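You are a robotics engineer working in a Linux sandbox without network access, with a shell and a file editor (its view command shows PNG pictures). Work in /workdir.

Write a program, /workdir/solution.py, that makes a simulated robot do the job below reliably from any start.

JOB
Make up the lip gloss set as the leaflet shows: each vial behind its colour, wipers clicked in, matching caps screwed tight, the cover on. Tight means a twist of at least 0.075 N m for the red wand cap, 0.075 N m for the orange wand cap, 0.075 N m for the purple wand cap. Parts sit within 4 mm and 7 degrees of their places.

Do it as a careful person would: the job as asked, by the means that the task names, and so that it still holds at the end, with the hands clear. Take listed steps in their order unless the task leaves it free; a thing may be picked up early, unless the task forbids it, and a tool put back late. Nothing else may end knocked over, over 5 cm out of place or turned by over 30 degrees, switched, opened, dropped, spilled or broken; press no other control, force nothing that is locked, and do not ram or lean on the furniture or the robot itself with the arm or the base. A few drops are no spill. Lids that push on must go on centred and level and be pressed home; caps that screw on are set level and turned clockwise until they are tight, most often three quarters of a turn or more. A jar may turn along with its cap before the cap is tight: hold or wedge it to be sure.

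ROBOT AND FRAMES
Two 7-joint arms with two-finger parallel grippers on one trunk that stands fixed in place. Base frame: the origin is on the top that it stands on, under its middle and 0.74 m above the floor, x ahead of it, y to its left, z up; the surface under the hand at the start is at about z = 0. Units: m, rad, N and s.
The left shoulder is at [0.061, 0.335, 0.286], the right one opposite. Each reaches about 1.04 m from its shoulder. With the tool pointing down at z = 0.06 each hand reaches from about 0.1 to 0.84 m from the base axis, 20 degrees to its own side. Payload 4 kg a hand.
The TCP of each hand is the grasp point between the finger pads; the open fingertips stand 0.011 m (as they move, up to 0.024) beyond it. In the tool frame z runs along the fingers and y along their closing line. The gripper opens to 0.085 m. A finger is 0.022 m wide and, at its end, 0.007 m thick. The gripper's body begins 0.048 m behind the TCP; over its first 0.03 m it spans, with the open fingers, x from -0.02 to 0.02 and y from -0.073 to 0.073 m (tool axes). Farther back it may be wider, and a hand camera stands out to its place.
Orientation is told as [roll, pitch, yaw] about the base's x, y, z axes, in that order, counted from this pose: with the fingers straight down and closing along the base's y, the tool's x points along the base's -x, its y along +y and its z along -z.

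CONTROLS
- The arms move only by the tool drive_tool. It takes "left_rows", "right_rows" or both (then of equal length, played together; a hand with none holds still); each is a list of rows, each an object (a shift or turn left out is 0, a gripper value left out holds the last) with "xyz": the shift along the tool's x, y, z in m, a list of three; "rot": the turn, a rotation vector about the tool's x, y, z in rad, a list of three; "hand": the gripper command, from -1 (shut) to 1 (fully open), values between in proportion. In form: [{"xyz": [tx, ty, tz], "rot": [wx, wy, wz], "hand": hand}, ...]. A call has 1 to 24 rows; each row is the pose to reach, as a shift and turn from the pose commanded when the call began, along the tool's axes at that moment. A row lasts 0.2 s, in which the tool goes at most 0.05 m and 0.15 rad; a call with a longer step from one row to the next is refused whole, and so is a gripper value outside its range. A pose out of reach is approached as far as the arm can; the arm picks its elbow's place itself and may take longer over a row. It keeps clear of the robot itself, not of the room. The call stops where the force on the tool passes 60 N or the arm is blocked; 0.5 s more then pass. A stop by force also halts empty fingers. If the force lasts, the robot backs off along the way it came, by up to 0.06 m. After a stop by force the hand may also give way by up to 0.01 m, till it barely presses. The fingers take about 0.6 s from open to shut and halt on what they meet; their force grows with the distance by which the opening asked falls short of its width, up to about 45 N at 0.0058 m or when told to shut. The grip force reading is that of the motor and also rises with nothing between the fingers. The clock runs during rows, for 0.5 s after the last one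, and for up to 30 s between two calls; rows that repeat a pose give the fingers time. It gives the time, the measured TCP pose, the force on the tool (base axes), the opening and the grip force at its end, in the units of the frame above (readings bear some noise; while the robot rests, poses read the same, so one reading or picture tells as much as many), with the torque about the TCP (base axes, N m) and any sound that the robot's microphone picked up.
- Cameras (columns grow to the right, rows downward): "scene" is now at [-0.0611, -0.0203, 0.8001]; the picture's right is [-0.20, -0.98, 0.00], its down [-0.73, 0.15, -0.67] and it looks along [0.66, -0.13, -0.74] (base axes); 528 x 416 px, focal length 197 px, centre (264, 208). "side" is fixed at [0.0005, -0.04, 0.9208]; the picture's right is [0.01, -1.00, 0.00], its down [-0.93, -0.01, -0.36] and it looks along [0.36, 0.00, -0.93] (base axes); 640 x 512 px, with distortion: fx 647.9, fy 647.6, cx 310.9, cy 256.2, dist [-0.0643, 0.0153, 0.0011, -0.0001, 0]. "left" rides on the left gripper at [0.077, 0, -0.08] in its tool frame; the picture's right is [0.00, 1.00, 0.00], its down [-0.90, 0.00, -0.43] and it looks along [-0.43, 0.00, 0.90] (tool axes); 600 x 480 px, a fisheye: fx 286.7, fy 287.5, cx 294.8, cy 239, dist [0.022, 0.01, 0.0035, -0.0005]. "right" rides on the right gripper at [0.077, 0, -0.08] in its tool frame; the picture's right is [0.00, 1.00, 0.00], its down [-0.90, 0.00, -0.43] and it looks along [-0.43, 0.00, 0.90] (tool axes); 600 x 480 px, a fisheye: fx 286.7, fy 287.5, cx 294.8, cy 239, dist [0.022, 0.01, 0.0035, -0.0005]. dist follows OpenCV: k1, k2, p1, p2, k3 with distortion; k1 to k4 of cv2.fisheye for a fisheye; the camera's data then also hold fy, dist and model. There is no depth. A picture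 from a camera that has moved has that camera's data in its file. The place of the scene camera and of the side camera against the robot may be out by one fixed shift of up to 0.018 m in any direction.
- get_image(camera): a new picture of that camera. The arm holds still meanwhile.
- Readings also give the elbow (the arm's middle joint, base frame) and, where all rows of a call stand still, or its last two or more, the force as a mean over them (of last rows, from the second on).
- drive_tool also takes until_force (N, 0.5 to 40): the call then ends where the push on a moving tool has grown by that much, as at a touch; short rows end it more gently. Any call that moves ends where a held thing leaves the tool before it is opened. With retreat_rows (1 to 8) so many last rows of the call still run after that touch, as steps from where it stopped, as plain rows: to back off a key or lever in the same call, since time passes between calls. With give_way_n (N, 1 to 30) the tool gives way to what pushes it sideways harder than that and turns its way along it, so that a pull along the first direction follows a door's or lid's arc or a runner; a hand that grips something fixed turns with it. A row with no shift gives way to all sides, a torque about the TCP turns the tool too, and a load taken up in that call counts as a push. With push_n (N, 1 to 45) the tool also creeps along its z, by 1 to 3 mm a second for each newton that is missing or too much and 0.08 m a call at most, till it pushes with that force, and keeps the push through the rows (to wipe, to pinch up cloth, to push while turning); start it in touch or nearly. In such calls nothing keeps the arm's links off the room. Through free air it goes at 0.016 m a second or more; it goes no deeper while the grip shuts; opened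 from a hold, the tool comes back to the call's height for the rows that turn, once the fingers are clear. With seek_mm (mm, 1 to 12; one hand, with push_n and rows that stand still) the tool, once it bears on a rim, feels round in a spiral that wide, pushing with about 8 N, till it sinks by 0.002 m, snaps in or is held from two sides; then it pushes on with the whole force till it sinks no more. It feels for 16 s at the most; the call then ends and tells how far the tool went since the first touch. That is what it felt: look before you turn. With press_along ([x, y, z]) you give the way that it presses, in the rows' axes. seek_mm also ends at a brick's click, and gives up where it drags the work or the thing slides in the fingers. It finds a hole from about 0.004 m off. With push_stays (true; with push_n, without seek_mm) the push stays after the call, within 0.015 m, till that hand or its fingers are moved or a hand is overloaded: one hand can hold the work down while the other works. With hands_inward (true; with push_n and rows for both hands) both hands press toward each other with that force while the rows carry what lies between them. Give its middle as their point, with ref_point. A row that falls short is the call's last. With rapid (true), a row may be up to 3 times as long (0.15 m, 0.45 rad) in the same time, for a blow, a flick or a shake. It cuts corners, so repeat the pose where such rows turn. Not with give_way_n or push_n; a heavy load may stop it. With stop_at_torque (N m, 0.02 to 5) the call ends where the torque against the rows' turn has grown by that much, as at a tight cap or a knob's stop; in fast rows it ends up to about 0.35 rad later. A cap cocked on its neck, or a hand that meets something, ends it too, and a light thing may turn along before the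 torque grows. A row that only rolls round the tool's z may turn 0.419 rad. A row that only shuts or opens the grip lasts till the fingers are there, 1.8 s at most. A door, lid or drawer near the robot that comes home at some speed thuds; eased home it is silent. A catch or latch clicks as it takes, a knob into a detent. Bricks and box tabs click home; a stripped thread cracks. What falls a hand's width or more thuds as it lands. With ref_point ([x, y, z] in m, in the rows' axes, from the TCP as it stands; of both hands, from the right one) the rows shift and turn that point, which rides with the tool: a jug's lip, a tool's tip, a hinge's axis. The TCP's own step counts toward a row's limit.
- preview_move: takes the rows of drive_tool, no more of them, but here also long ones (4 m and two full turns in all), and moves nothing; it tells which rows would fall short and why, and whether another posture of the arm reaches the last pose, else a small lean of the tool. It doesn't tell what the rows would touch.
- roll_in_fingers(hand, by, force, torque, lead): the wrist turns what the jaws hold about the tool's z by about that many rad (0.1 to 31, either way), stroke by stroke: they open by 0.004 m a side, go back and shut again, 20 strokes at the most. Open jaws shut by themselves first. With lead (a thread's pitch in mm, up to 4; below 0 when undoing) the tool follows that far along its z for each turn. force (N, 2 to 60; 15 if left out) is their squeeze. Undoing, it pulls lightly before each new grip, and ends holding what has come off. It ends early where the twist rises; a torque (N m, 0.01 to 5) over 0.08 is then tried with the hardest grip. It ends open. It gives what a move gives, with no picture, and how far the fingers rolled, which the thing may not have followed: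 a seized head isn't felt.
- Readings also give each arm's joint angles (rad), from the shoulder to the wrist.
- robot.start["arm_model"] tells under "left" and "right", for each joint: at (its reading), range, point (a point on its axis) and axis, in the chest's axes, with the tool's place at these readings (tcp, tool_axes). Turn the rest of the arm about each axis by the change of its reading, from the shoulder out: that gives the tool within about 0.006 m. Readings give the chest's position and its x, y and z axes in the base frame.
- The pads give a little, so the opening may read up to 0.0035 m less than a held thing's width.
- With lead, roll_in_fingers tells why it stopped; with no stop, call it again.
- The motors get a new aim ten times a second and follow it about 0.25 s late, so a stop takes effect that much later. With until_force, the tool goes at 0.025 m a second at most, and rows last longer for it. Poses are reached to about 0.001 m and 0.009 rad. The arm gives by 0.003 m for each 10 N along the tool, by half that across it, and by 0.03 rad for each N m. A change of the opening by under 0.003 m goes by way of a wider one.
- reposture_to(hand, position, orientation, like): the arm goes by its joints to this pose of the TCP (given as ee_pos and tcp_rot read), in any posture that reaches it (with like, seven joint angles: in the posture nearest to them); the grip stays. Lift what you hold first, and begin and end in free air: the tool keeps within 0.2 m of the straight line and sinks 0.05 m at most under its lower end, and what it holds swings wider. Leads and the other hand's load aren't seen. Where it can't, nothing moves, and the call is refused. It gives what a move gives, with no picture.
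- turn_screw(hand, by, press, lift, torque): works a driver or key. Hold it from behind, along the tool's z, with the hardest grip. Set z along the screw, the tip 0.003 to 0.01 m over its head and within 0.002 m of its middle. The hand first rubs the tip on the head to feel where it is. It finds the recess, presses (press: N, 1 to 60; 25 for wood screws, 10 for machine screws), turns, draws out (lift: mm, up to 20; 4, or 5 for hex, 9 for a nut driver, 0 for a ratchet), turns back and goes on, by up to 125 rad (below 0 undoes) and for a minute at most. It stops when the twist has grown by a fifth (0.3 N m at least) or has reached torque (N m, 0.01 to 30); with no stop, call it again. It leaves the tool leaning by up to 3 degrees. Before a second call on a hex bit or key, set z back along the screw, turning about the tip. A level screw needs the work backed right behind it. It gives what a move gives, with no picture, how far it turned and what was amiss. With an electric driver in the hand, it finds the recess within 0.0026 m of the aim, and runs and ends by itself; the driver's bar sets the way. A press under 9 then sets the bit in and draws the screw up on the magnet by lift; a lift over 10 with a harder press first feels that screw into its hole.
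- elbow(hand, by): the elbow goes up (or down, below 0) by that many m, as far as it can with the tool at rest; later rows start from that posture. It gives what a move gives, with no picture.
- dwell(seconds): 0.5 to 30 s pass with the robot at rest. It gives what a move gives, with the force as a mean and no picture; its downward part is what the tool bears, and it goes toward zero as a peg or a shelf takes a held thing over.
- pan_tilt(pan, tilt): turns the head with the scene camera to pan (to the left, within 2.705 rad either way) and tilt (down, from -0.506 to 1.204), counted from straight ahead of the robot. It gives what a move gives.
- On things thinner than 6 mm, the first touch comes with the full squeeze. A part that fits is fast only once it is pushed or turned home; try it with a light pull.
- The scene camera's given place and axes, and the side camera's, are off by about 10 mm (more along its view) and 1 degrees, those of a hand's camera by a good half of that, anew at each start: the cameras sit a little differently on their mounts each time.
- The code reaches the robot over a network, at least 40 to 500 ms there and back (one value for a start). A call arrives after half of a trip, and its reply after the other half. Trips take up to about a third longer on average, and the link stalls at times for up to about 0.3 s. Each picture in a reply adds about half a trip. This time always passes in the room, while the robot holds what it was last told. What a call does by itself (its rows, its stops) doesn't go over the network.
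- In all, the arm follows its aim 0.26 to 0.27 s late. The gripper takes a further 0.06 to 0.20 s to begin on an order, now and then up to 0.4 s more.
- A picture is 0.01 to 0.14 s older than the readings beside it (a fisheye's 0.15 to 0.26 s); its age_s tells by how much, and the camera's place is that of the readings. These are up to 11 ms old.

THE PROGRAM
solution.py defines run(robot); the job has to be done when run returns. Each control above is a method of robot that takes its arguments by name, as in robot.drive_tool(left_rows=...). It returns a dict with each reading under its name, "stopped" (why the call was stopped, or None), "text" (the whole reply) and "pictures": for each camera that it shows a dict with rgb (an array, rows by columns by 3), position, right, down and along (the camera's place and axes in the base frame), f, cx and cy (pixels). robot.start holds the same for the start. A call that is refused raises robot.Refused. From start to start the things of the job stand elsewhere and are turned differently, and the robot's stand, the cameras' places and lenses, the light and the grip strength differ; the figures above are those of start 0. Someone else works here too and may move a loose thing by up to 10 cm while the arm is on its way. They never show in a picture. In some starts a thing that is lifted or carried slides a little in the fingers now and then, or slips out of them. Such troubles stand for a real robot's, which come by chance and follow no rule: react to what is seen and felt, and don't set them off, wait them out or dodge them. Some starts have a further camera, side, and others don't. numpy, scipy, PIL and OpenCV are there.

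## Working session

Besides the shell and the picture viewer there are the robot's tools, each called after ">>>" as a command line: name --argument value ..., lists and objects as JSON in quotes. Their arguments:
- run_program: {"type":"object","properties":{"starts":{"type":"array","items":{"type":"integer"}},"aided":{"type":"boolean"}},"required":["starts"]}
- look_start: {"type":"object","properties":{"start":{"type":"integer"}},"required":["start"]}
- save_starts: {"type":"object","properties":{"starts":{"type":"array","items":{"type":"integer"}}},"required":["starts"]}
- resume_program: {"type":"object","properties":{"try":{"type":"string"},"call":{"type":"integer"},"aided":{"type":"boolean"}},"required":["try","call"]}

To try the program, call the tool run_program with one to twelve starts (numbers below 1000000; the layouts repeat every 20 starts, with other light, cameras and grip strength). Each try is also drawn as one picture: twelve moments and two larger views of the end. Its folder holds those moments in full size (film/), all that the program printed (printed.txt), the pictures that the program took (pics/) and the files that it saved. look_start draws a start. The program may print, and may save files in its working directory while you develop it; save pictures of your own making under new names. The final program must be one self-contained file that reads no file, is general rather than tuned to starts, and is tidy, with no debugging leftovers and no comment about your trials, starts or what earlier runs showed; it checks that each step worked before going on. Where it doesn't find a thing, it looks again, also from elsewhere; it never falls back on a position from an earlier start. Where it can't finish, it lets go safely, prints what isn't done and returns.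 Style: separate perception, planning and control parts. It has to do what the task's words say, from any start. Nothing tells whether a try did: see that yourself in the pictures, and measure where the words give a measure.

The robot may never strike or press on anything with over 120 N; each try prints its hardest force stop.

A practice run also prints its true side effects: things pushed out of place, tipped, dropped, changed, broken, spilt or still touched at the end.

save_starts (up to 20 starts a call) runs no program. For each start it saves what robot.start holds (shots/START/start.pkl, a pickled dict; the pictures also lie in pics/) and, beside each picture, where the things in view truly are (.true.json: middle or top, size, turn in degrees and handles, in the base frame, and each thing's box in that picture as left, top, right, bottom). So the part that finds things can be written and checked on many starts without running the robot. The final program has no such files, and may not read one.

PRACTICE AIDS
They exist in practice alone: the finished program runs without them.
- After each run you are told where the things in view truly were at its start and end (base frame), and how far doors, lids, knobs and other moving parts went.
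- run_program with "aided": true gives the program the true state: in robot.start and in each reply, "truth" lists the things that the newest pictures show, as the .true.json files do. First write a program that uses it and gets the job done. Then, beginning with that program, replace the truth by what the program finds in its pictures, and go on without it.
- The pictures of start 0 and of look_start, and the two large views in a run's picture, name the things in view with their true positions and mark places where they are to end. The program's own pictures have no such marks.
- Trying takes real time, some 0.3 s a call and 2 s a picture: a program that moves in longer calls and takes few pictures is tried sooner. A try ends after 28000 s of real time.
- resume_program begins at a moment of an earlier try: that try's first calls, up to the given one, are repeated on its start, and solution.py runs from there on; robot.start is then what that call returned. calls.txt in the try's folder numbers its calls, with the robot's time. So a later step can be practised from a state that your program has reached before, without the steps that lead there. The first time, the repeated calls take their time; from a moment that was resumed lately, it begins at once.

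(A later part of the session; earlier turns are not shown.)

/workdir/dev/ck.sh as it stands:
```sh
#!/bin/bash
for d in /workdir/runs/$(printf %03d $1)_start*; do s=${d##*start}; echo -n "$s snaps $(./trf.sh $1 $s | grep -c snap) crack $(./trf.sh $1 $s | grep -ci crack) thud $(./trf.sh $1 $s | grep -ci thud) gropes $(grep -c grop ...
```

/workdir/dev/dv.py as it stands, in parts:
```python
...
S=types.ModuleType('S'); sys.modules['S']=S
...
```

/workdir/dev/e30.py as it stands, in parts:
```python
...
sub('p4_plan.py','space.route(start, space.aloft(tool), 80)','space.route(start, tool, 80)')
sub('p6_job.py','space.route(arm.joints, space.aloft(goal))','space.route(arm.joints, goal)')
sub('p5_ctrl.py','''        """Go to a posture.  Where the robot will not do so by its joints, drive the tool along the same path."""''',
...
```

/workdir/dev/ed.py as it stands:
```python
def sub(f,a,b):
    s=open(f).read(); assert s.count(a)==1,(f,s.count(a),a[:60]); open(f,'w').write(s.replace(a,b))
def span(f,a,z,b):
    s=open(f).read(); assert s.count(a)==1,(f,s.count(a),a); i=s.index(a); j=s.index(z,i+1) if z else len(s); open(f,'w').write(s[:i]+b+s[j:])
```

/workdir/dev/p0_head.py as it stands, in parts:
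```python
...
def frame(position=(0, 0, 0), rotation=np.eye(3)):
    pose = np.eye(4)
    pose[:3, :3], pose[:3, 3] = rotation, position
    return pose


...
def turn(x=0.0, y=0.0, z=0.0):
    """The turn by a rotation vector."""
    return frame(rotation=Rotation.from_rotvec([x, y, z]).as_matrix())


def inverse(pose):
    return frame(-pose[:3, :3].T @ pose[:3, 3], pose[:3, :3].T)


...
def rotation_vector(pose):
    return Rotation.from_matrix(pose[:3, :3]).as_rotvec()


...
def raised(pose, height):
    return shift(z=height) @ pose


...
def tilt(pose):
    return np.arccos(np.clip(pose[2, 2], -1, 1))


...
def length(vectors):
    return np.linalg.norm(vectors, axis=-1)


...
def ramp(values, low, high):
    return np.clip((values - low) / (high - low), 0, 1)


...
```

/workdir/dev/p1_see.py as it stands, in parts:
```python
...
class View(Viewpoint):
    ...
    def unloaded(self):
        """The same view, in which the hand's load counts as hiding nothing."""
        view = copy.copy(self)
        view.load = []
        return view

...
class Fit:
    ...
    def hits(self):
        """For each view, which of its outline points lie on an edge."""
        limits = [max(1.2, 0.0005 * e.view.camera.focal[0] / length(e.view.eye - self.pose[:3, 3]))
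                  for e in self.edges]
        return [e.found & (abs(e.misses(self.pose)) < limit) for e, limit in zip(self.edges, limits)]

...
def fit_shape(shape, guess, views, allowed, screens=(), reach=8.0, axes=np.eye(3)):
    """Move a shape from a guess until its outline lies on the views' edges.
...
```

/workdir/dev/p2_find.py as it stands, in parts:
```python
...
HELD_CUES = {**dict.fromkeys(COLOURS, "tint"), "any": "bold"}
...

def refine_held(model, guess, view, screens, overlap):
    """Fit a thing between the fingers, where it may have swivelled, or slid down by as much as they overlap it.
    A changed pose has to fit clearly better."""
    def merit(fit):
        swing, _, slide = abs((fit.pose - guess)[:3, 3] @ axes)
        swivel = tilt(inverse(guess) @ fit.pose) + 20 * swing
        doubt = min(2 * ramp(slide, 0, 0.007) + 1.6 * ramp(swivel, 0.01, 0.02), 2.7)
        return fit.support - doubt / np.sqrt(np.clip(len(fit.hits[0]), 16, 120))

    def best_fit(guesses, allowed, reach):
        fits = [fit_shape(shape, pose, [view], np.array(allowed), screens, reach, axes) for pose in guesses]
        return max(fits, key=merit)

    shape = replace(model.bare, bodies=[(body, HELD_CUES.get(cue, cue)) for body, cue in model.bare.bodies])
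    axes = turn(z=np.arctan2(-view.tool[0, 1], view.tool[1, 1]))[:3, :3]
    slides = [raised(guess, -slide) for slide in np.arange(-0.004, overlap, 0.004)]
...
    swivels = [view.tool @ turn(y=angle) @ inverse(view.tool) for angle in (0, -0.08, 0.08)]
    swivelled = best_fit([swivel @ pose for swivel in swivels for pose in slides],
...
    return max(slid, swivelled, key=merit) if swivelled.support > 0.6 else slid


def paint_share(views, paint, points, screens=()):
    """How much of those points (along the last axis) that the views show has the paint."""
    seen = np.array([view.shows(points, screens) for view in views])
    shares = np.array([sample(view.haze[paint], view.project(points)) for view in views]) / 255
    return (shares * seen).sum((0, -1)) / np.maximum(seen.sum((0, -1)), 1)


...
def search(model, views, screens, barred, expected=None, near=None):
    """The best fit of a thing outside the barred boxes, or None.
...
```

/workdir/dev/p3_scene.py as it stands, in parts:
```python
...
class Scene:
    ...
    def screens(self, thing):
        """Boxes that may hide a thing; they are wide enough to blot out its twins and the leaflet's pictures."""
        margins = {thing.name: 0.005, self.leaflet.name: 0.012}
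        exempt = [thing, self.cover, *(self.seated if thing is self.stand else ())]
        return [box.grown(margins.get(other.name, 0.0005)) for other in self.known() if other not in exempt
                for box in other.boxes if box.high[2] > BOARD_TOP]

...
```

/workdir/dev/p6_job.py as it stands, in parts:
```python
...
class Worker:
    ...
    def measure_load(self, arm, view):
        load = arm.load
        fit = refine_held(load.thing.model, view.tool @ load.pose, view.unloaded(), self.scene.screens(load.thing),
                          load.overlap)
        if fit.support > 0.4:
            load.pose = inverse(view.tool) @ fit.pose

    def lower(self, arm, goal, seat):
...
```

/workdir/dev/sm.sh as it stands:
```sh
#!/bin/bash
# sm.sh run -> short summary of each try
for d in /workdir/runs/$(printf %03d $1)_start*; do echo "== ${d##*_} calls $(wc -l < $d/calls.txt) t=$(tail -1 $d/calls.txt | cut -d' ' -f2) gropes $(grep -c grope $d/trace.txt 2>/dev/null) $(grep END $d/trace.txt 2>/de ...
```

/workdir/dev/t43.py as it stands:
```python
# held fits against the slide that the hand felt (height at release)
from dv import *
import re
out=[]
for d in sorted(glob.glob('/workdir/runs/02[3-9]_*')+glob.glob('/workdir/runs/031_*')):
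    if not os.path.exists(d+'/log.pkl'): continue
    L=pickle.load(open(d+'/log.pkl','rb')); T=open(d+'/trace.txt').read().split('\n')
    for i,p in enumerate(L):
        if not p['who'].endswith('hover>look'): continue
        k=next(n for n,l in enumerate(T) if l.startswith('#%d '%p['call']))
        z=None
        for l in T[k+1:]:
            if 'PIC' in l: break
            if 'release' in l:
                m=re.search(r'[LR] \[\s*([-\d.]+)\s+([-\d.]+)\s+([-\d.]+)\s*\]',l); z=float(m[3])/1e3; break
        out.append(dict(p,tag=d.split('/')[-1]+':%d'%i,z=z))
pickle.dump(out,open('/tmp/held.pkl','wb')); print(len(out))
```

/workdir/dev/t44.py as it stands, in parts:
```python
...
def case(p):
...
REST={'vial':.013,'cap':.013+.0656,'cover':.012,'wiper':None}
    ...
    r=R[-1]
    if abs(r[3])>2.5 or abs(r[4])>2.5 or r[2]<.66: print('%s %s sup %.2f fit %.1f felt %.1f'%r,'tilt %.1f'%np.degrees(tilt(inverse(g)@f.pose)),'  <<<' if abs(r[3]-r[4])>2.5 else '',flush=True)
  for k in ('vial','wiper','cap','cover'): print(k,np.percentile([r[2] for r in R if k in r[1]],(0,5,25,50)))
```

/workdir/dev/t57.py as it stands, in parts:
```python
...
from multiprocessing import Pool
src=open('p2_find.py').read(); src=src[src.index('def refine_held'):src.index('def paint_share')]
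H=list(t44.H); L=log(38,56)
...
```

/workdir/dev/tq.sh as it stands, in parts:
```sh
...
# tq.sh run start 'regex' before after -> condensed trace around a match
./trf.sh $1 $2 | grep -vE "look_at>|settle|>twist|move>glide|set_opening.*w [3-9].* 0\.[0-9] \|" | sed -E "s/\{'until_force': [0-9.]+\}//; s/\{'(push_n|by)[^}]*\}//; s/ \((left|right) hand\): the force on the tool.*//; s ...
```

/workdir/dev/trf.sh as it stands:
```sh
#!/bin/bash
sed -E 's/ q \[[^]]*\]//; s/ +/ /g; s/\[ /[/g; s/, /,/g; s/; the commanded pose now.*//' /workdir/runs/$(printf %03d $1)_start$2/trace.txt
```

```bash
cd /workdir/dev; ./ck.sh 39; ./sm.sh 39 1 | grep ==; grep -c "leant\|EXC" ../runs/039*/trace.txt | grep -v ":0"; cat /tmp/o60.txt; grep -h "HELD" ../runs/039*/trace.txt | python -c "
import sys,re,numpy as np
for l in sys.stdin:
    m=re.search(r'sup ([\d.]+).*moved \[(.*?)\] \[(.*?)\]',l); d=np.array(m[2].split(),float); r=np.array(m[3].split(),float)
    if abs(d[:2]).max()>1 or abs(d[2])>3 or abs(r).max()>1 or float(m[1])<.55: print(l.strip())"
```

```text
102 snaps 3 crack 0 thud 0 gropes 7 twists: 0.158 0.153 0.192 
103 snaps 3 crack 0 thud 1 gropes 0 twists: 0.127 0.222 0.142 
108 snaps 3 crack 0 thud 0 gropes 0 twists: 0.145 0.137 0.123 
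89 snaps 3 crack 0 thud 0 gropes 0 twists: 0.158 0.162 0.112 
90 snaps 3 crack 0 thud 0 gropes 0 twists: 0.198 0.157 0.180 
92 snaps 3 crack 0 thud 0 gropes 0 twists: 0.118 0.132 0.185 
93 snaps 3 crack 0 thud 0 gropes 0 twists: 0.218 0.242 0.208 
94 snaps 3 crack 0 thud 0 gropes 0 twists: 0.198 0.138 0.158 
95 snaps 3 crack 0 thud 1 gropes 2 twists: 0.162 0.173 0.182 
96 snaps 3 crack 0 thud 0 gropes 2 twists: 0.148 0.145 0.148 
97 snaps 3 crack 0 thud 0 gropes 0 twists: 0.168 0.165 0.220 
99 snaps 3 crack 0 thud 0 gropes 2 twists: 0.125 0.178 0.160 
== start102 calls 484 t=1327.7 gropes 7 END real 1474 cpu 149 mem 337
== start103 calls 678 t=1844.7 gropes 0 END real 1897 cpu 261 mem 372
== start108 calls 411 t=1259.5 gropes 0 END real 1382 cpu 137 mem 325
== start89 calls 419 t=1142.6 gropes 0 END real 1330 cpu 141 mem 320
== start90 calls 432 t=1251.0 gropes 0 END real 1323 cpu 131 mem 320
== start92 calls 424 t=1109.5 gropes 0 END real 1301 cpu 135 mem 322
== start93 calls 414 t=1153.2 gropes 0 END real 1267 cpu 131 mem 326
== start94 calls 443 t=1278.3 gropes 0 END real 1448 cpu 168 mem 357
== start95 calls 484 t=1483.7 gropes 2 END real 1507 cpu 153 mem 320
== start96 calls 413 t=1116.1 gropes 2 END real 1342 cpu 157 mem 355
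== start97 calls 436 t=1228.0 gropes 0 END real 1417 cpu 165 mem 363
== start99 calls 451 t=1354.2 gropes 2 END real 1411 cpu 141 mem 323
139 026_start59:27 red vial felt -18.7 e-5.8 t0.8 s1.1 0.91 | e-3.6 t0.0 s0.5 0.89
154 026_start51744:72 wiper felt 0.0 e0.4 t0.0 s0.0 0.58 | e0.1 t0.0 s0.8 0.75
155 026_start51744:65 wiper felt 0.0 e0.2 t6.6 s0.6 0.81 | e0.4 t0.0 s1.1 0.64
156 026_start51744:58 wiper felt 0.0 e-0.1 t0.0 s0.0 0.47 | e-0.3 t0.0 s0.9 0.64
157 026_start51744:52 purple vial felt -0.2 e0.5 t0.0 s0.0 0.43 | e0.2 t0.1 s1.4 0.58
158 026_start51744:46 orange vial felt 0.2 e-0.5 t0.0 s0.0 0.36 | e-0.9 t0.3 s1.5 0.94
159 026_start51744:40 red vial felt 0.4 e0.7 t0.0 s0.0 0.38 | e-1.9 t0.9 s2.1 0.97
162 026_start2303:88 orange cap felt 0.9 e0.4 t0.0 s0.0 0.70 | e-2.7 t4.9 s1.7 0.84
172 026_start1082:88 orange cap felt 0.5 e-0.3 t0.0 s0.0 0.69 | e-0.6 t3.6 s1.6 0.89
231 025_start51:82 purple cap felt -0.8 e0.8 t1.2 s1.4 0.89 | e1.3 t0.0 s0.1 0.84
237 025_start51:37 purple vial felt -0.7 e0.1 t0.8 s1.3 0.98 | e0.4 t0.0 s0.1 0.72
270 024_start47:91 cover felt 0.0 e0.3 t0.5 s0.1 0.80 | e0.5 t0.0 s1.1 0.86
273 024_start47:64 red cap felt -0.6 e0.8 t0.0 s0.1 0.46 | e0.7 t0.0 s0.9 0.69
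281 024_start46:82 purple cap felt 0.3 e0.1 t0.0 s0.0 0.70 | e0.2 t1.3 s0.1 0.93
341 023_start9:112 cover felt -8.3 e10.6 t0.0 s0.0 0.40 | e2.2 t0.1 s1.3 0.53
368 023_start11:99 cover felt 0.1 e-0.3 t0.2 s1.5 0.87 | e0.2 t0.2 s0.5 0.74
done
HELD red vial sup 0.93/91 moved [-0.5  2.3 -2.1] [-2.1  0.  -0. ]
HELD red cap sup 0.48/64 moved [ 0.2 -0.  -0.1] [-0. -0.  0.]
HELD orange cap sup 0.89/46 moved [ 0.1 -2.2  1. ] [-2.7 -0.   0. ]
HELD cover sup 0.73/209 moved [ 0.   0.6 -5.1] [-0.  -0.  -0.1]
HELD orange cap sup 0.48/77 moved [ 0.1  0.  -0.6] [-0. -0.  0.]
HELD purple cap sup 0.48/62 moved [ 0.1 -0.   0.3] [-0. -0.  0.]
HELD cover sup 0.87/208 moved [0.  1.2 0.4] [-0.1 -0.1  0.1]
HELD cover sup 0.87/207 moved [ 1.1  0.3 -0.3] [-0.1 -0.1  0.1]
```

```bash
cd /workdir/dev; for s in 102 95 96 99; do echo "== $s"; ./trf.sh 39 $s | grep -E "HELD|hover>look|lower>(feel|grope )|CONF stand" | grep -B7 -A1 "lower>grope" | sed -E "s/\{'until_force': [0-9.]+\}//; s/\{'(push_n|by)[^}]*\}//; s/ \((left|right) hand\): the force on the tool.*//; s/ t=[0-9]+ [a-z_]+>/ /; s/the (left|right) tool went since the first touch/went/; s/ T \[[^]]*\]//" | cut -c1-170; done
```

```text
== 102
#68 make_stand_workable>rearrange>relocate>set_down>lower>feel  L [238.9 150.1 39.7] [0.002,-0.434,1.44] F [0.7,-0.2,-5.1] w 36.0 17.7 | stopped in row 9
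#111 fit_vial>insert>hover>look PIC 40
 HELD red vial sup 0.93/91 moved [-0.5 2.3 -2.1] [-2.1 0. -0. ] 
 CONF stand True sup 0.89/325 [239.9 159.2 0. ] [0. 0. -97.4] 
#112 insert>lower>feel  L [254.7 199.8 93.1] [0.0,-0.388,3.014] F [0.3,-0.5,0.5] w 22.1 20.9 | 
#117 insert>lower>feel  L [254.3 199.4 86.6] [0.0,-0.389,3.016] F [-0.2,0.3,0.5] w 22.1 20.8 | stopped in row 7
#118 insert>lower>feel  L [254.5 199.3 86.5] [0.0,-0.388,3.016] F [0.0,-0.6,0.2] w 22.1 20.8 | stopped in row 4
#119 insert>lower>grope  L [252. 199.9 68.8] [0.0,-0.389,3.016] F [-0.7,0.9,0.1] w 22.1 20.5 | went: [-0.0024,0.0006,-0.0175] / stopped in row 2 (left hand): it sank and 
#121 insert>lower>feel  L [252.4 200. 68.9] [0.0,-0.389,3.016] F [-0.8,-0.6,1.1] w 22.1 20.6 | stopped in row 6
--
 CONF stand True sup 0.86/155 [240.2 159.6 0. ] [0. 0. -97.5] 
#401 fit_cap>insert>hover>look PIC 97
 HELD purple cap sup 0.79/48 moved [-0. -0.4 1.1] [-0. 0. -0.] 
 CONF stand True sup 0.78/166 [239.7 159.4 0. ] [0. 0. -97.7] 
#402 insert>lower>feel  R [234.5 118.3 171.7] [-0.005,0.012,-2.089] F [-0.7,-0.4,0.5] w 22.0 21.0 | 
#407 insert>lower>feel  R [233.7 117.9 165.8] [-0.005,0.012,-2.091] F [0.1,-0.1,1.0] w 22.0 21.2 | stopped in row 4
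#408 insert>lower>feel  R [233.7 118.1 165.8] [-0.005,0.011,-2.091] F [-0.5,-0.3,0.0] w 22.0 20.5 | stopped in row 4
#409 insert>lower>grope  R [233.1 115.6 106.9] [0.003,0.019,-2.161] F [1.6,-1.1,5.4] w 22.3 20.5 | went: [-0.0016,-0.0025,-0.002]
#414 insert>lower>feel  R [232.6 118.5 106.7] [-0.007,0.016,-2.084] F [1.8,0.2,0.1] w 22.0 20.6 | stopped in row 8
== 95
#70 insert>lower>feel  L [261.5 59.7 67.5] [0.0,0.0,2.63] F [-0.3,0.5,0.9] w 21.9 21.2 | stopped in row 17
#110 fit_vial>insert>hover>look PIC 36
 HELD orange vial sup 0.99/90 moved [0.2 0.2 -0.1] [-0. -0.2 -0. ] 
 CONF stand True sup 0.83/306 [298.2 39.2 0. ] [0. 0. -29.5] 
#111 insert>lower>feel  L [302.3 37.5 89.2] [-0.002,-0.356,2.628] F [-0.2,0.6,0.2] w 22.3 21.6 | 
#114 insert>lower>feel  L [303.6 35. 85.8] [-0.002,-0.356,2.628] F [-0.3,0.1,0.5] w 22.3 21.5 | stopped in row 8
#115 insert>lower>feel  L [303.5 34.9 85.8] [-0.002,-0.356,2.628] F [-0.6,0.4,-0.2] w 22.3 21.8 | stopped in row 4
#116 insert>lower>grope  L [302.2 37.5 68.2] [-0.002,-0.356,2.628] F [-0.2,0.5,0.6] w 22.3 22.0 | went: [-0.0012,0.0024,-0.0175] / stopped in row 2 (left hand): it sank a
#118 insert>lower>feel  L [302.4 36.1 68.3] [-0.002,-0.356,2.628] F [-0.4,1.3,0.2] w 22.3 21.3 | stopped in row 6
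== 96
#393 fit_cover>insert>hover>look PIC 91
 HELD cover sup 0.87/208 moved [0. 1.2 0.4] [-0.1 -0.1 0.1] 
 CONF stand True sup 0.49/193 [277.6 30.1 0. ] [0. 0. -3.6] 
#394 insert>lower>feel  R [279.2 31.6 197.4] [0.002,-0.002,3.075] F [-0.4,1.0,-0.7] w 42.2 23.8 | 
#397 insert>lower>feel  R [277.5 31.3 122.6] [0.002,-0.002,3.077] F [-0.2,-0.1,-0.7] w 42.2 24.1 | 
#402 insert>lower>feel  R [277.6 33. 118. ] [0.003,0.0,3.077] F [0.1,-0.3,-0.4] w 42.2 24.5 | stopped in row 9
#403 insert>lower>feel  R [277.6 32. 118.1] [0.003,0.0,3.075] F [-0.2,-0.2,0.0] w 42.2 23.7 | stopped in row 6
#404 insert>lower>grope  R [278.2 31.3 99.9] [0.0,0.002,3.07] F [0.1,-0.3,1.2] w 42.2 23.8 | went: [0.0003,-0.0016,-0.0179] / stopped in row 2 (right hand): it sank and b
#406 insert>lower>feel  R [277.7 31.1 100.2] [0.0,0.002,3.07] F [-0.8,-0.3,0.8] w 42.2 23.3 | stopped in row 7
== 99
#106 insert>lower>feel  L [269.7 61.3 68.5] [0.0,-0.003,-2.603] F [-0.5,0.9,-0.5] w 21.8 17.3 | stopped in row 18
#131 fit_vial>insert>hover>look PIC 39
 HELD purple vial sup 0.99/80 moved [-0.1 -0.1 -0.6] [-0. 0. -0.] 
 CONF stand True sup 0.93/198 [269.2 60.5 0. ] [0. 0. -149.4] 
#132 insert>lower>feel  L [229.6 36.8 90.7] [-0.002,-0.349,0.536] F [-0.2,-0.2,-0.9] w 21.9 22.6 | 
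#137 insert>lower>feel  L [228. 36.4 85.7] [-0.002,-0.349,0.536] F [0.2,-0.3,0.7] w 21.9 22.8 | stopped in row 6
#138 insert>lower>feel  L [228. 36.4 85.7] [-0.002,-0.349,0.536] F [-0.4,-0.5,1.2] w 21.9 22.3 | stopped in row 5
#139 insert>lower>grope  L [229.6 37.4 68.1] [-0.002,-0.351,0.536] F [1.4,0.1,0.1] w 21.9 22.8 | went: [0.0013,0.001,-0.0174] / stopped in row 2 (left hand): it sank and 
#141 insert>lower>feel  L [229.4 37.2 68.4] [-0.001,-0.351,0.536] F [0.2,0.9,0.8] w 21.9 23.0 | stopped in row 6
```

```bash
cd /workdir/dev; grep -c "lower>grope " ../runs/026*/trace.txt ../runs/037*/trace.txt | sed 's/.*start//' | tr '\n' ' '; sed -n '/^def fit_shape/,/^def calibrate_mount/p' p1_see.py; cp p2_find.py /tmp/p2_y.py; python - <<'E'
from ed import *
span('p2_find.py','def refine_held','def paint_share','''def refine_held(model, guess, view, screens, overlap):
    """The pose of a thing between the fingers, where it may have swivelled, or slid down by as much as they
    overlap it.  A change has to fit clearly better.  One across the pads is put down to the camera's mount."""
    def change(fit):
        swing, _, slide = (fit.pose - guess)[:3, 3] @ axes
        return np.array([swing, slide, rotation_vector(fit.pose @ inverse(guess)) @ axes[:, 1]])

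    def merit(fit):
        swing, slide, swivel = abs(change(fit))
        doubt = min(2 * ramp(slide, 0, 0.007) + 1.6 * ramp(swivel + 20 * swing, 0.01, 0.02), 2.7)
        return fit.support - doubt / np.sqrt(np.clip(len(fit.hits[0]), 16, 120))

    def best_fit(guesses, allowed, reach):
        fits = [fit_shape(shape, pose, [view], np.array(allowed), screens, reach, axes) for pose in guesses]
        return max(fits, key=merit)

    shape = replace(model.bare, bodies=[(body, HELD_CUES.get(cue, cue)) for body, cue in model.bare.bodies])
    axes = turn(z=np.arctan2(-view.tool[0, 1], view.tool[1, 1]))[:3, :3]
    slides = [raised(guess, -slide) for slide in np.arange(-0.004, overlap, 0.004)]
    slid = best_fit(slides, (0.0001, 0.0005, 0.005, 0.015, 0.002, 0.002), 8)
    swivels = [view.tool @ turn(y=angle) @ inverse(view.tool) for angle in (0, -0.08, 0.08)]
    swivelled = best_fit([swivel @ pose for swivel in swivels for pose in slides],
                         (0.002, 0.0005, 0.005, 0.015, 0.1, 0.002), 12)
    best = max(slid, swivelled, key=merit) if swivelled.support > 0.6 else slid
    swing, slide, swivel = change(best) * (best.support > 0.4)
    return frame(guess[:3, 3] + axes @ (swing, 0, slide), (turn(*swivel * axes[:, 1]) @ guess)[:3, :3])


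''')
sub('p6_job.py','''        fit = refine_held(load.thing.model, view.tool @ load.pose, view.unloaded(), self.scene.screens(load.thing),
                          load.overlap)
        if fit.support > 0.4:
            load.pose = inverse(view.tool) @ fit.pose
''','''        load.pose = inverse(view.tool) @ refine_held(load.thing.model, view.tool @ load.pose, view.unloaded(),
                                                     self.scene.screens(load.thing), load.overlap)
''')
E
grep -n -A8 "refine_held" dbg.py; sed -i "s#glob.glob('/workdir/runs/02\[3-9\]_\*')+glob.glob('/workdir/runs/031_\*')#glob.glob('/workdir/runs/02[3-9]_*')+glob.glob('/workdir/runs/03[1789]_*')#" t43.py; python t43.py; cat > t60.py <<'E'
from dv import *
import t44
cut=lambda s:s[s.index('def refine_held'):s.index('def paint_share')]
new=cut(open('p2_find.py').read()).replace('    swing, slide, swivel = change(best)','    global SUP; SUP=best.support\n    swing, slide, swivel = change(best)'); exec(new,S.__dict__)
H=t44.H[::-1][int(sys.argv[1])::2]; sup={}
for i,p in enumerate(H):
    v,th,g,scr,over=t44.case(p); lev=t44.REST[th.model.kind]
    true=g[2,3] if p['z'] is None or lev is None else v.tool[2,3]-p['z']+lev
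    P=S.refine_held(th.model,g,v,scr,over); E=inverse(g)@P; sup.setdefault(th.model.kind,[]).append(S.SUP)
    o=((P[2,3]-g[2,3])*1e3,np.degrees(tilt(E)),length(E[:2,3])*1e3,S.SUP)
    if abs(P[2,3]-true)>.003 or abs(o[0])>3 or o[1]>1 or o[2]>.8: print(i,p['tag'],th.name,'felt %.1f'%((true-g[2,3])*1e3),'fit %.1f t%.1f s%.1f %.2f'%o,flush=True)
print('done',{k:np.percentile(x,(0,10,50)) for k,x in sup.items()})
E
for k in 0 1; do OMP_NUM_THREADS=1 timeout 560 python t60.py $k > /tmp/o60_$k.txt 2>&1 & done; wait; cat /tmp/o60_*.txt
```

```text
1082/trace.txt:0 2303/trace.txt:0 51744/trace.txt:0 58/trace.txt:0 59/trace.txt:1 64/trace.txt:0 74/trace.txt:1 777714/trace.txt:0 78/trace.txt:0 79/trace.txt:0 80/trace.txt:1 81/trace.txt:0 82/trace.txt:0 83/trace.txt:0 84/trace.txt:0 85/trace.txt:0 86/trace.txt:0 87/trace.txt:0 88/trace.txt:0 91/trace.txt:0 def fit_shape(shape, guess, views, allowed, screens=(), reach=8.0, axes=np.eye(3)):
    """Move a shape from a guess until its outline lies on the views' edges.
    It may shift and turn about its middle, along the given axes, as far as allowed."""
    pivot = frame(apply(guess, shape.middle), axes)
    held, gone = inverse(pivot) @ guess, np.zeros(6)
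    reaches = [r for r in (24, 16, 12, 8, 8, 5, 3, 2, 2) if r <= reach]
    for span in reaches:
        edges = [match_edges(view, shape, pivot @ held, span, screens) for view in views]
        for _ in range(3):
            misses = np.concatenate([e.misses(pivot @ held)[e.found] for e in edges])
            slopes = np.concatenate([e.slopes(pivot @ held, pivot)[e.found] for e in edges])
            step = robust_step(slopes, misses, max(0.4, span / 4), gone, allowed)
            pivot, gone = nudged(pivot, step), gone + step
    return Fit(pivot @ held, edges)


def calibrate_mount(camera, shape, fits):
53:_rh=refine_held
54:def refine_held(model,guess,view,*r):
55-    f=_rh(model,guess,view,*r); th=[a.load.thing for a in _STATE['job'].arms if a.load][0]
56-    note('  HELD',th.name,'sup %.2f/%d'%(f.support,len(f.hits[0])),'moved',ps(inverse(guess)@f.pose),_err(th,f.pose)); return f
57:refine_held=refine_held
58-_sb=Setback.__init__
59-def _sbi(self,*a): note('  SETBACK',*a); _sb(self,*a)
60-Setback.__init__=_sbi
61-_ji=Job.__init__
62-def _jinit(self,robot): _ji(self,robot); _STATE['job']=self
63-Job.__init__=_jinit
64-_run=run
65-def run(robot):
612
5 039_start97:99 cover felt 0.0 fit -0.3 t0.1 s0.9 0.87
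45 039_start108:91 cover felt -4.9 fit -5.1 t0.0 s0.0 0.76
51 039_start103:133 orange cap felt 1.4 fit 0.3 t2.4 s2.7 0.89
56 039_start102:88 orange cap felt -0.0 fit -0.3 t2.8 s0.8 0.89
63 038_start74:36 red vial felt -1.7 fit -5.0 t1.9 s2.3 0.95
64 038_start56:53 purple vial felt -14.4 fit -18.7 t0.0 s4.7 0.94
96 037_start82:135 cover felt -6.1 fit -1.0 t0.4 s0.1 0.95
111 037_start78:93 cover felt -4.0 fit -4.1 t0.0 s0.0 0.74
116 031_start75:91 cover felt -3.1 fit 0.1 t0.1 s0.2 0.80
152 029_start62:88 orange cap felt 0.2 fit 0.2 t2.6 s0.6 0.91
181 026_start59:93 cover felt -5.4 fit -6.3 t0.2 s0.2 0.91
197 026_start2303:88 orange cap felt 0.9 fit -2.5 t5.2 s2.2 0.84
202 026_start1082:88 orange cap felt 0.5 fit 0.4 t3.8 s1.1 0.71
241 025_start49:91 cover felt -3.2 fit -3.3 t0.0 s0.0 0.79
281 024_start40:96 cover felt -12.9 fit -13.5 t0.5 s1.0 0.97
299 023_start12:31 orange vial felt -16.1 fit -16.4 t0.0 s0.1 0.94
done {'cover': array([0.69, 0.73, 0.8 ]), 'cap': array([0.47, 0.57, 0.7 ]), 'wiper': array([0.59, 0.67, 0.86]), 'vial': array([0.66, 0.83, 0.94])}
55 039_start102:97 purple cap felt 3.6 fit -0.1 t3.2 s1.9 0.92
59 039_start102:40 red vial felt 0.8 fit -2.2 t2.2 s2.3 0.92
64 038_start56:52 purple vial felt 0.0 fit -21.1 t4.0 s1.2 0.97
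115 037_start78:27 red vial felt -2.0 fit -3.0 t0.0 s0.1 0.96
151 029_start62:97 purple cap felt 0.0 fit 0.3 t3.5 s1.9 0.95
185 026_start59:27 red vial felt -18.7 fit -22.3 t0.0 s0.0 0.88
190 026_start58:27 red vial felt -2.5 fit -3.2 t0.0 s0.0 1.00
201 026_start1082:97 purple cap felt 0.1 fit 0.1 t3.4 s1.7 0.86
286 023_start9:112 cover felt -8.3 fit 2.0 t0.0 s0.0 0.41
291 023_start2:89 cover felt -4.9 fit -4.1 t0.3 s0.0 0.94
300 023_start11:87 cover felt -12.1 fit -13.0 t0.3 s1.9 0.93
301 023_start11:37 purple vial felt -16.2 fit -18.3 t1.6 s2.8 0.98
done {'cap': array([0.45, 0.6 , 0.72]), 'wiper': array([0.56, 0.65, 0.85]), 'vial': array([0.67, 0.83, 0.92]), 'cover': array([0.41, 0.57, 0.89])}
```

```bash
cd /workdir/dev && cat mk.sh && wc -l p*.py && diff bak39/p2_find.py p2_find.py; diff bak39/p6_job.py p6_job.py; sed -n 45,62p dbg.py
```

```text
#!/bin/bash
# mk.sh            -> final solution.py ; mk.sh dbg [exp.py] -> with tracing
cd /workdir/dev
if [ "$1" = dbg ]; then cat p[0-9]_*.py $2 dbg.py > ../solution.py; else cat p[0-9]_*.py > ../solution.py; fi
python3 -m py_compile ../solution.py && rm -rf ../__pycache__
   245 p0_head.py
   337 p1_see.py
   458 p2_find.py
   179 p3_scene.py
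   584 p4_plan.py
   244 p5_ctrl.py
   449 p6_job.py
     8 probe.py
  2504 total
186,187c186,191
<     """Fit a thing between the fingers, where it may have swivelled, or slid down by as much as they overlap it.
<     A changed pose has to fit clearly better."""
---
>     """The pose of a thing between the fingers, where it may have swivelled, or slid down by as much as they
>     overlap it.  A change has to fit clearly better.  One across the pads is put down to the camera's mount."""
>     def change(fit):
>         swing, _, slide = (fit.pose - guess)[:3, 3] @ axes
>         return np.array([swing, slide, rotation_vector(fit.pose @ inverse(guess)) @ axes[:, 1]])
> 
189,191c193,194
<         swing, _, slide = abs((fit.pose - guess)[:3, 3] @ axes)
<         swivel = tilt(inverse(guess) @ fit.pose) + 20 * swing
<         doubt = min(2 * ramp(slide, 0, 0.007) + 1.6 * ramp(swivel, 0.01, 0.02), 2.7)
---
>         swing, slide, swivel = abs(change(fit))
>         doubt = min(2 * ramp(slide, 0, 0.007) + 1.6 * ramp(swivel + 20 * swing, 0.01, 0.02), 2.7)
201c204
<     slid = best_fit(slides, (0.0001, 0.0005, 0.005, 0.002, 0.002, 0.002), 8)
---
>     slid = best_fit(slides, (0.0001, 0.0005, 0.005, 0.015, 0.002, 0.002), 8)
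204,205c207,210
<                          (0.002, 0.0005, 0.005, 0.002, 0.1, 0.002), 12)
<     return max(slid, swivelled, key=merit) if swivelled.support > 0.6 else slid
---
>                          (0.002, 0.0005, 0.005, 0.015, 0.1, 0.002), 12)
>     best = max(slid, swivelled, key=merit) if swivelled.support > 0.6 else slid
>     swing, slide, swivel = change(best) * (best.support > 0.4)
>     return frame(guess[:3, 3] + axes @ (swing, 0, slide), (turn(*swivel * axes[:, 1]) @ guess)[:3, :3])
148,151c148,149
<         fit = refine_held(load.thing.model, view.tool @ load.pose, view.unloaded(), self.scene.screens(load.thing),
<                           load.overlap)
<         if fit.support > 0.4:
<             load.pose = inverse(view.tool) @ fit.pose
---
>         load.pose = inverse(view.tool) @ refine_held(load.thing.model, view.tool @ load.pose, view.unloaded(),
>                                                      self.scene.screens(load.thing), load.overlap)
def _loc(self,thing,views,*a,**k):
    r=_locate(self,thing,views,*a,**k); note('  LOC',thing.name,[v.index for v in views][:6],r,_STATE['fit'],*((ps(thing.pose),_err(thing,thing.pose)) if r else ())); return r
Scene.locate=_loc
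_confirm=Scene.confirm
def _conf(self,thing,view):
    f=fit_shape(thing.model.shape(thing.pose),thing.pose,[view],freedom(0.0003,0.0003,spin=0.003),self.screens(thing),2)
    r=_confirm(self,thing,view); note('  CONF',thing.name,r,'sup %.2f/%d'%(f.support,len(f.hits[0])),ps(thing.pose),_err(thing,thing.pose)); return r
Scene.confirm=_conf
_rh=refine_held
def refine_held(model,guess,view,*r):
    f=_rh(model,guess,view,*r); th=[a.load.thing for a in _STATE['job'].arms if a.load][0]
    note('  HELD',th.name,'sup %.2f/%d'%(f.support,len(f.hits[0])),'moved',ps(inverse(guess)@f.pose),_err(th,f.pose)); return f
refine_held=refine_held
_sb=Setback.__init__
def _sbi(self,*a): note('  SETBACK',*a); _sb(self,*a)
Setback.__init__=_sbi
_ji=Job.__init__
def _jinit(self,robot): _ji(self,robot); _STATE['job']=self
```

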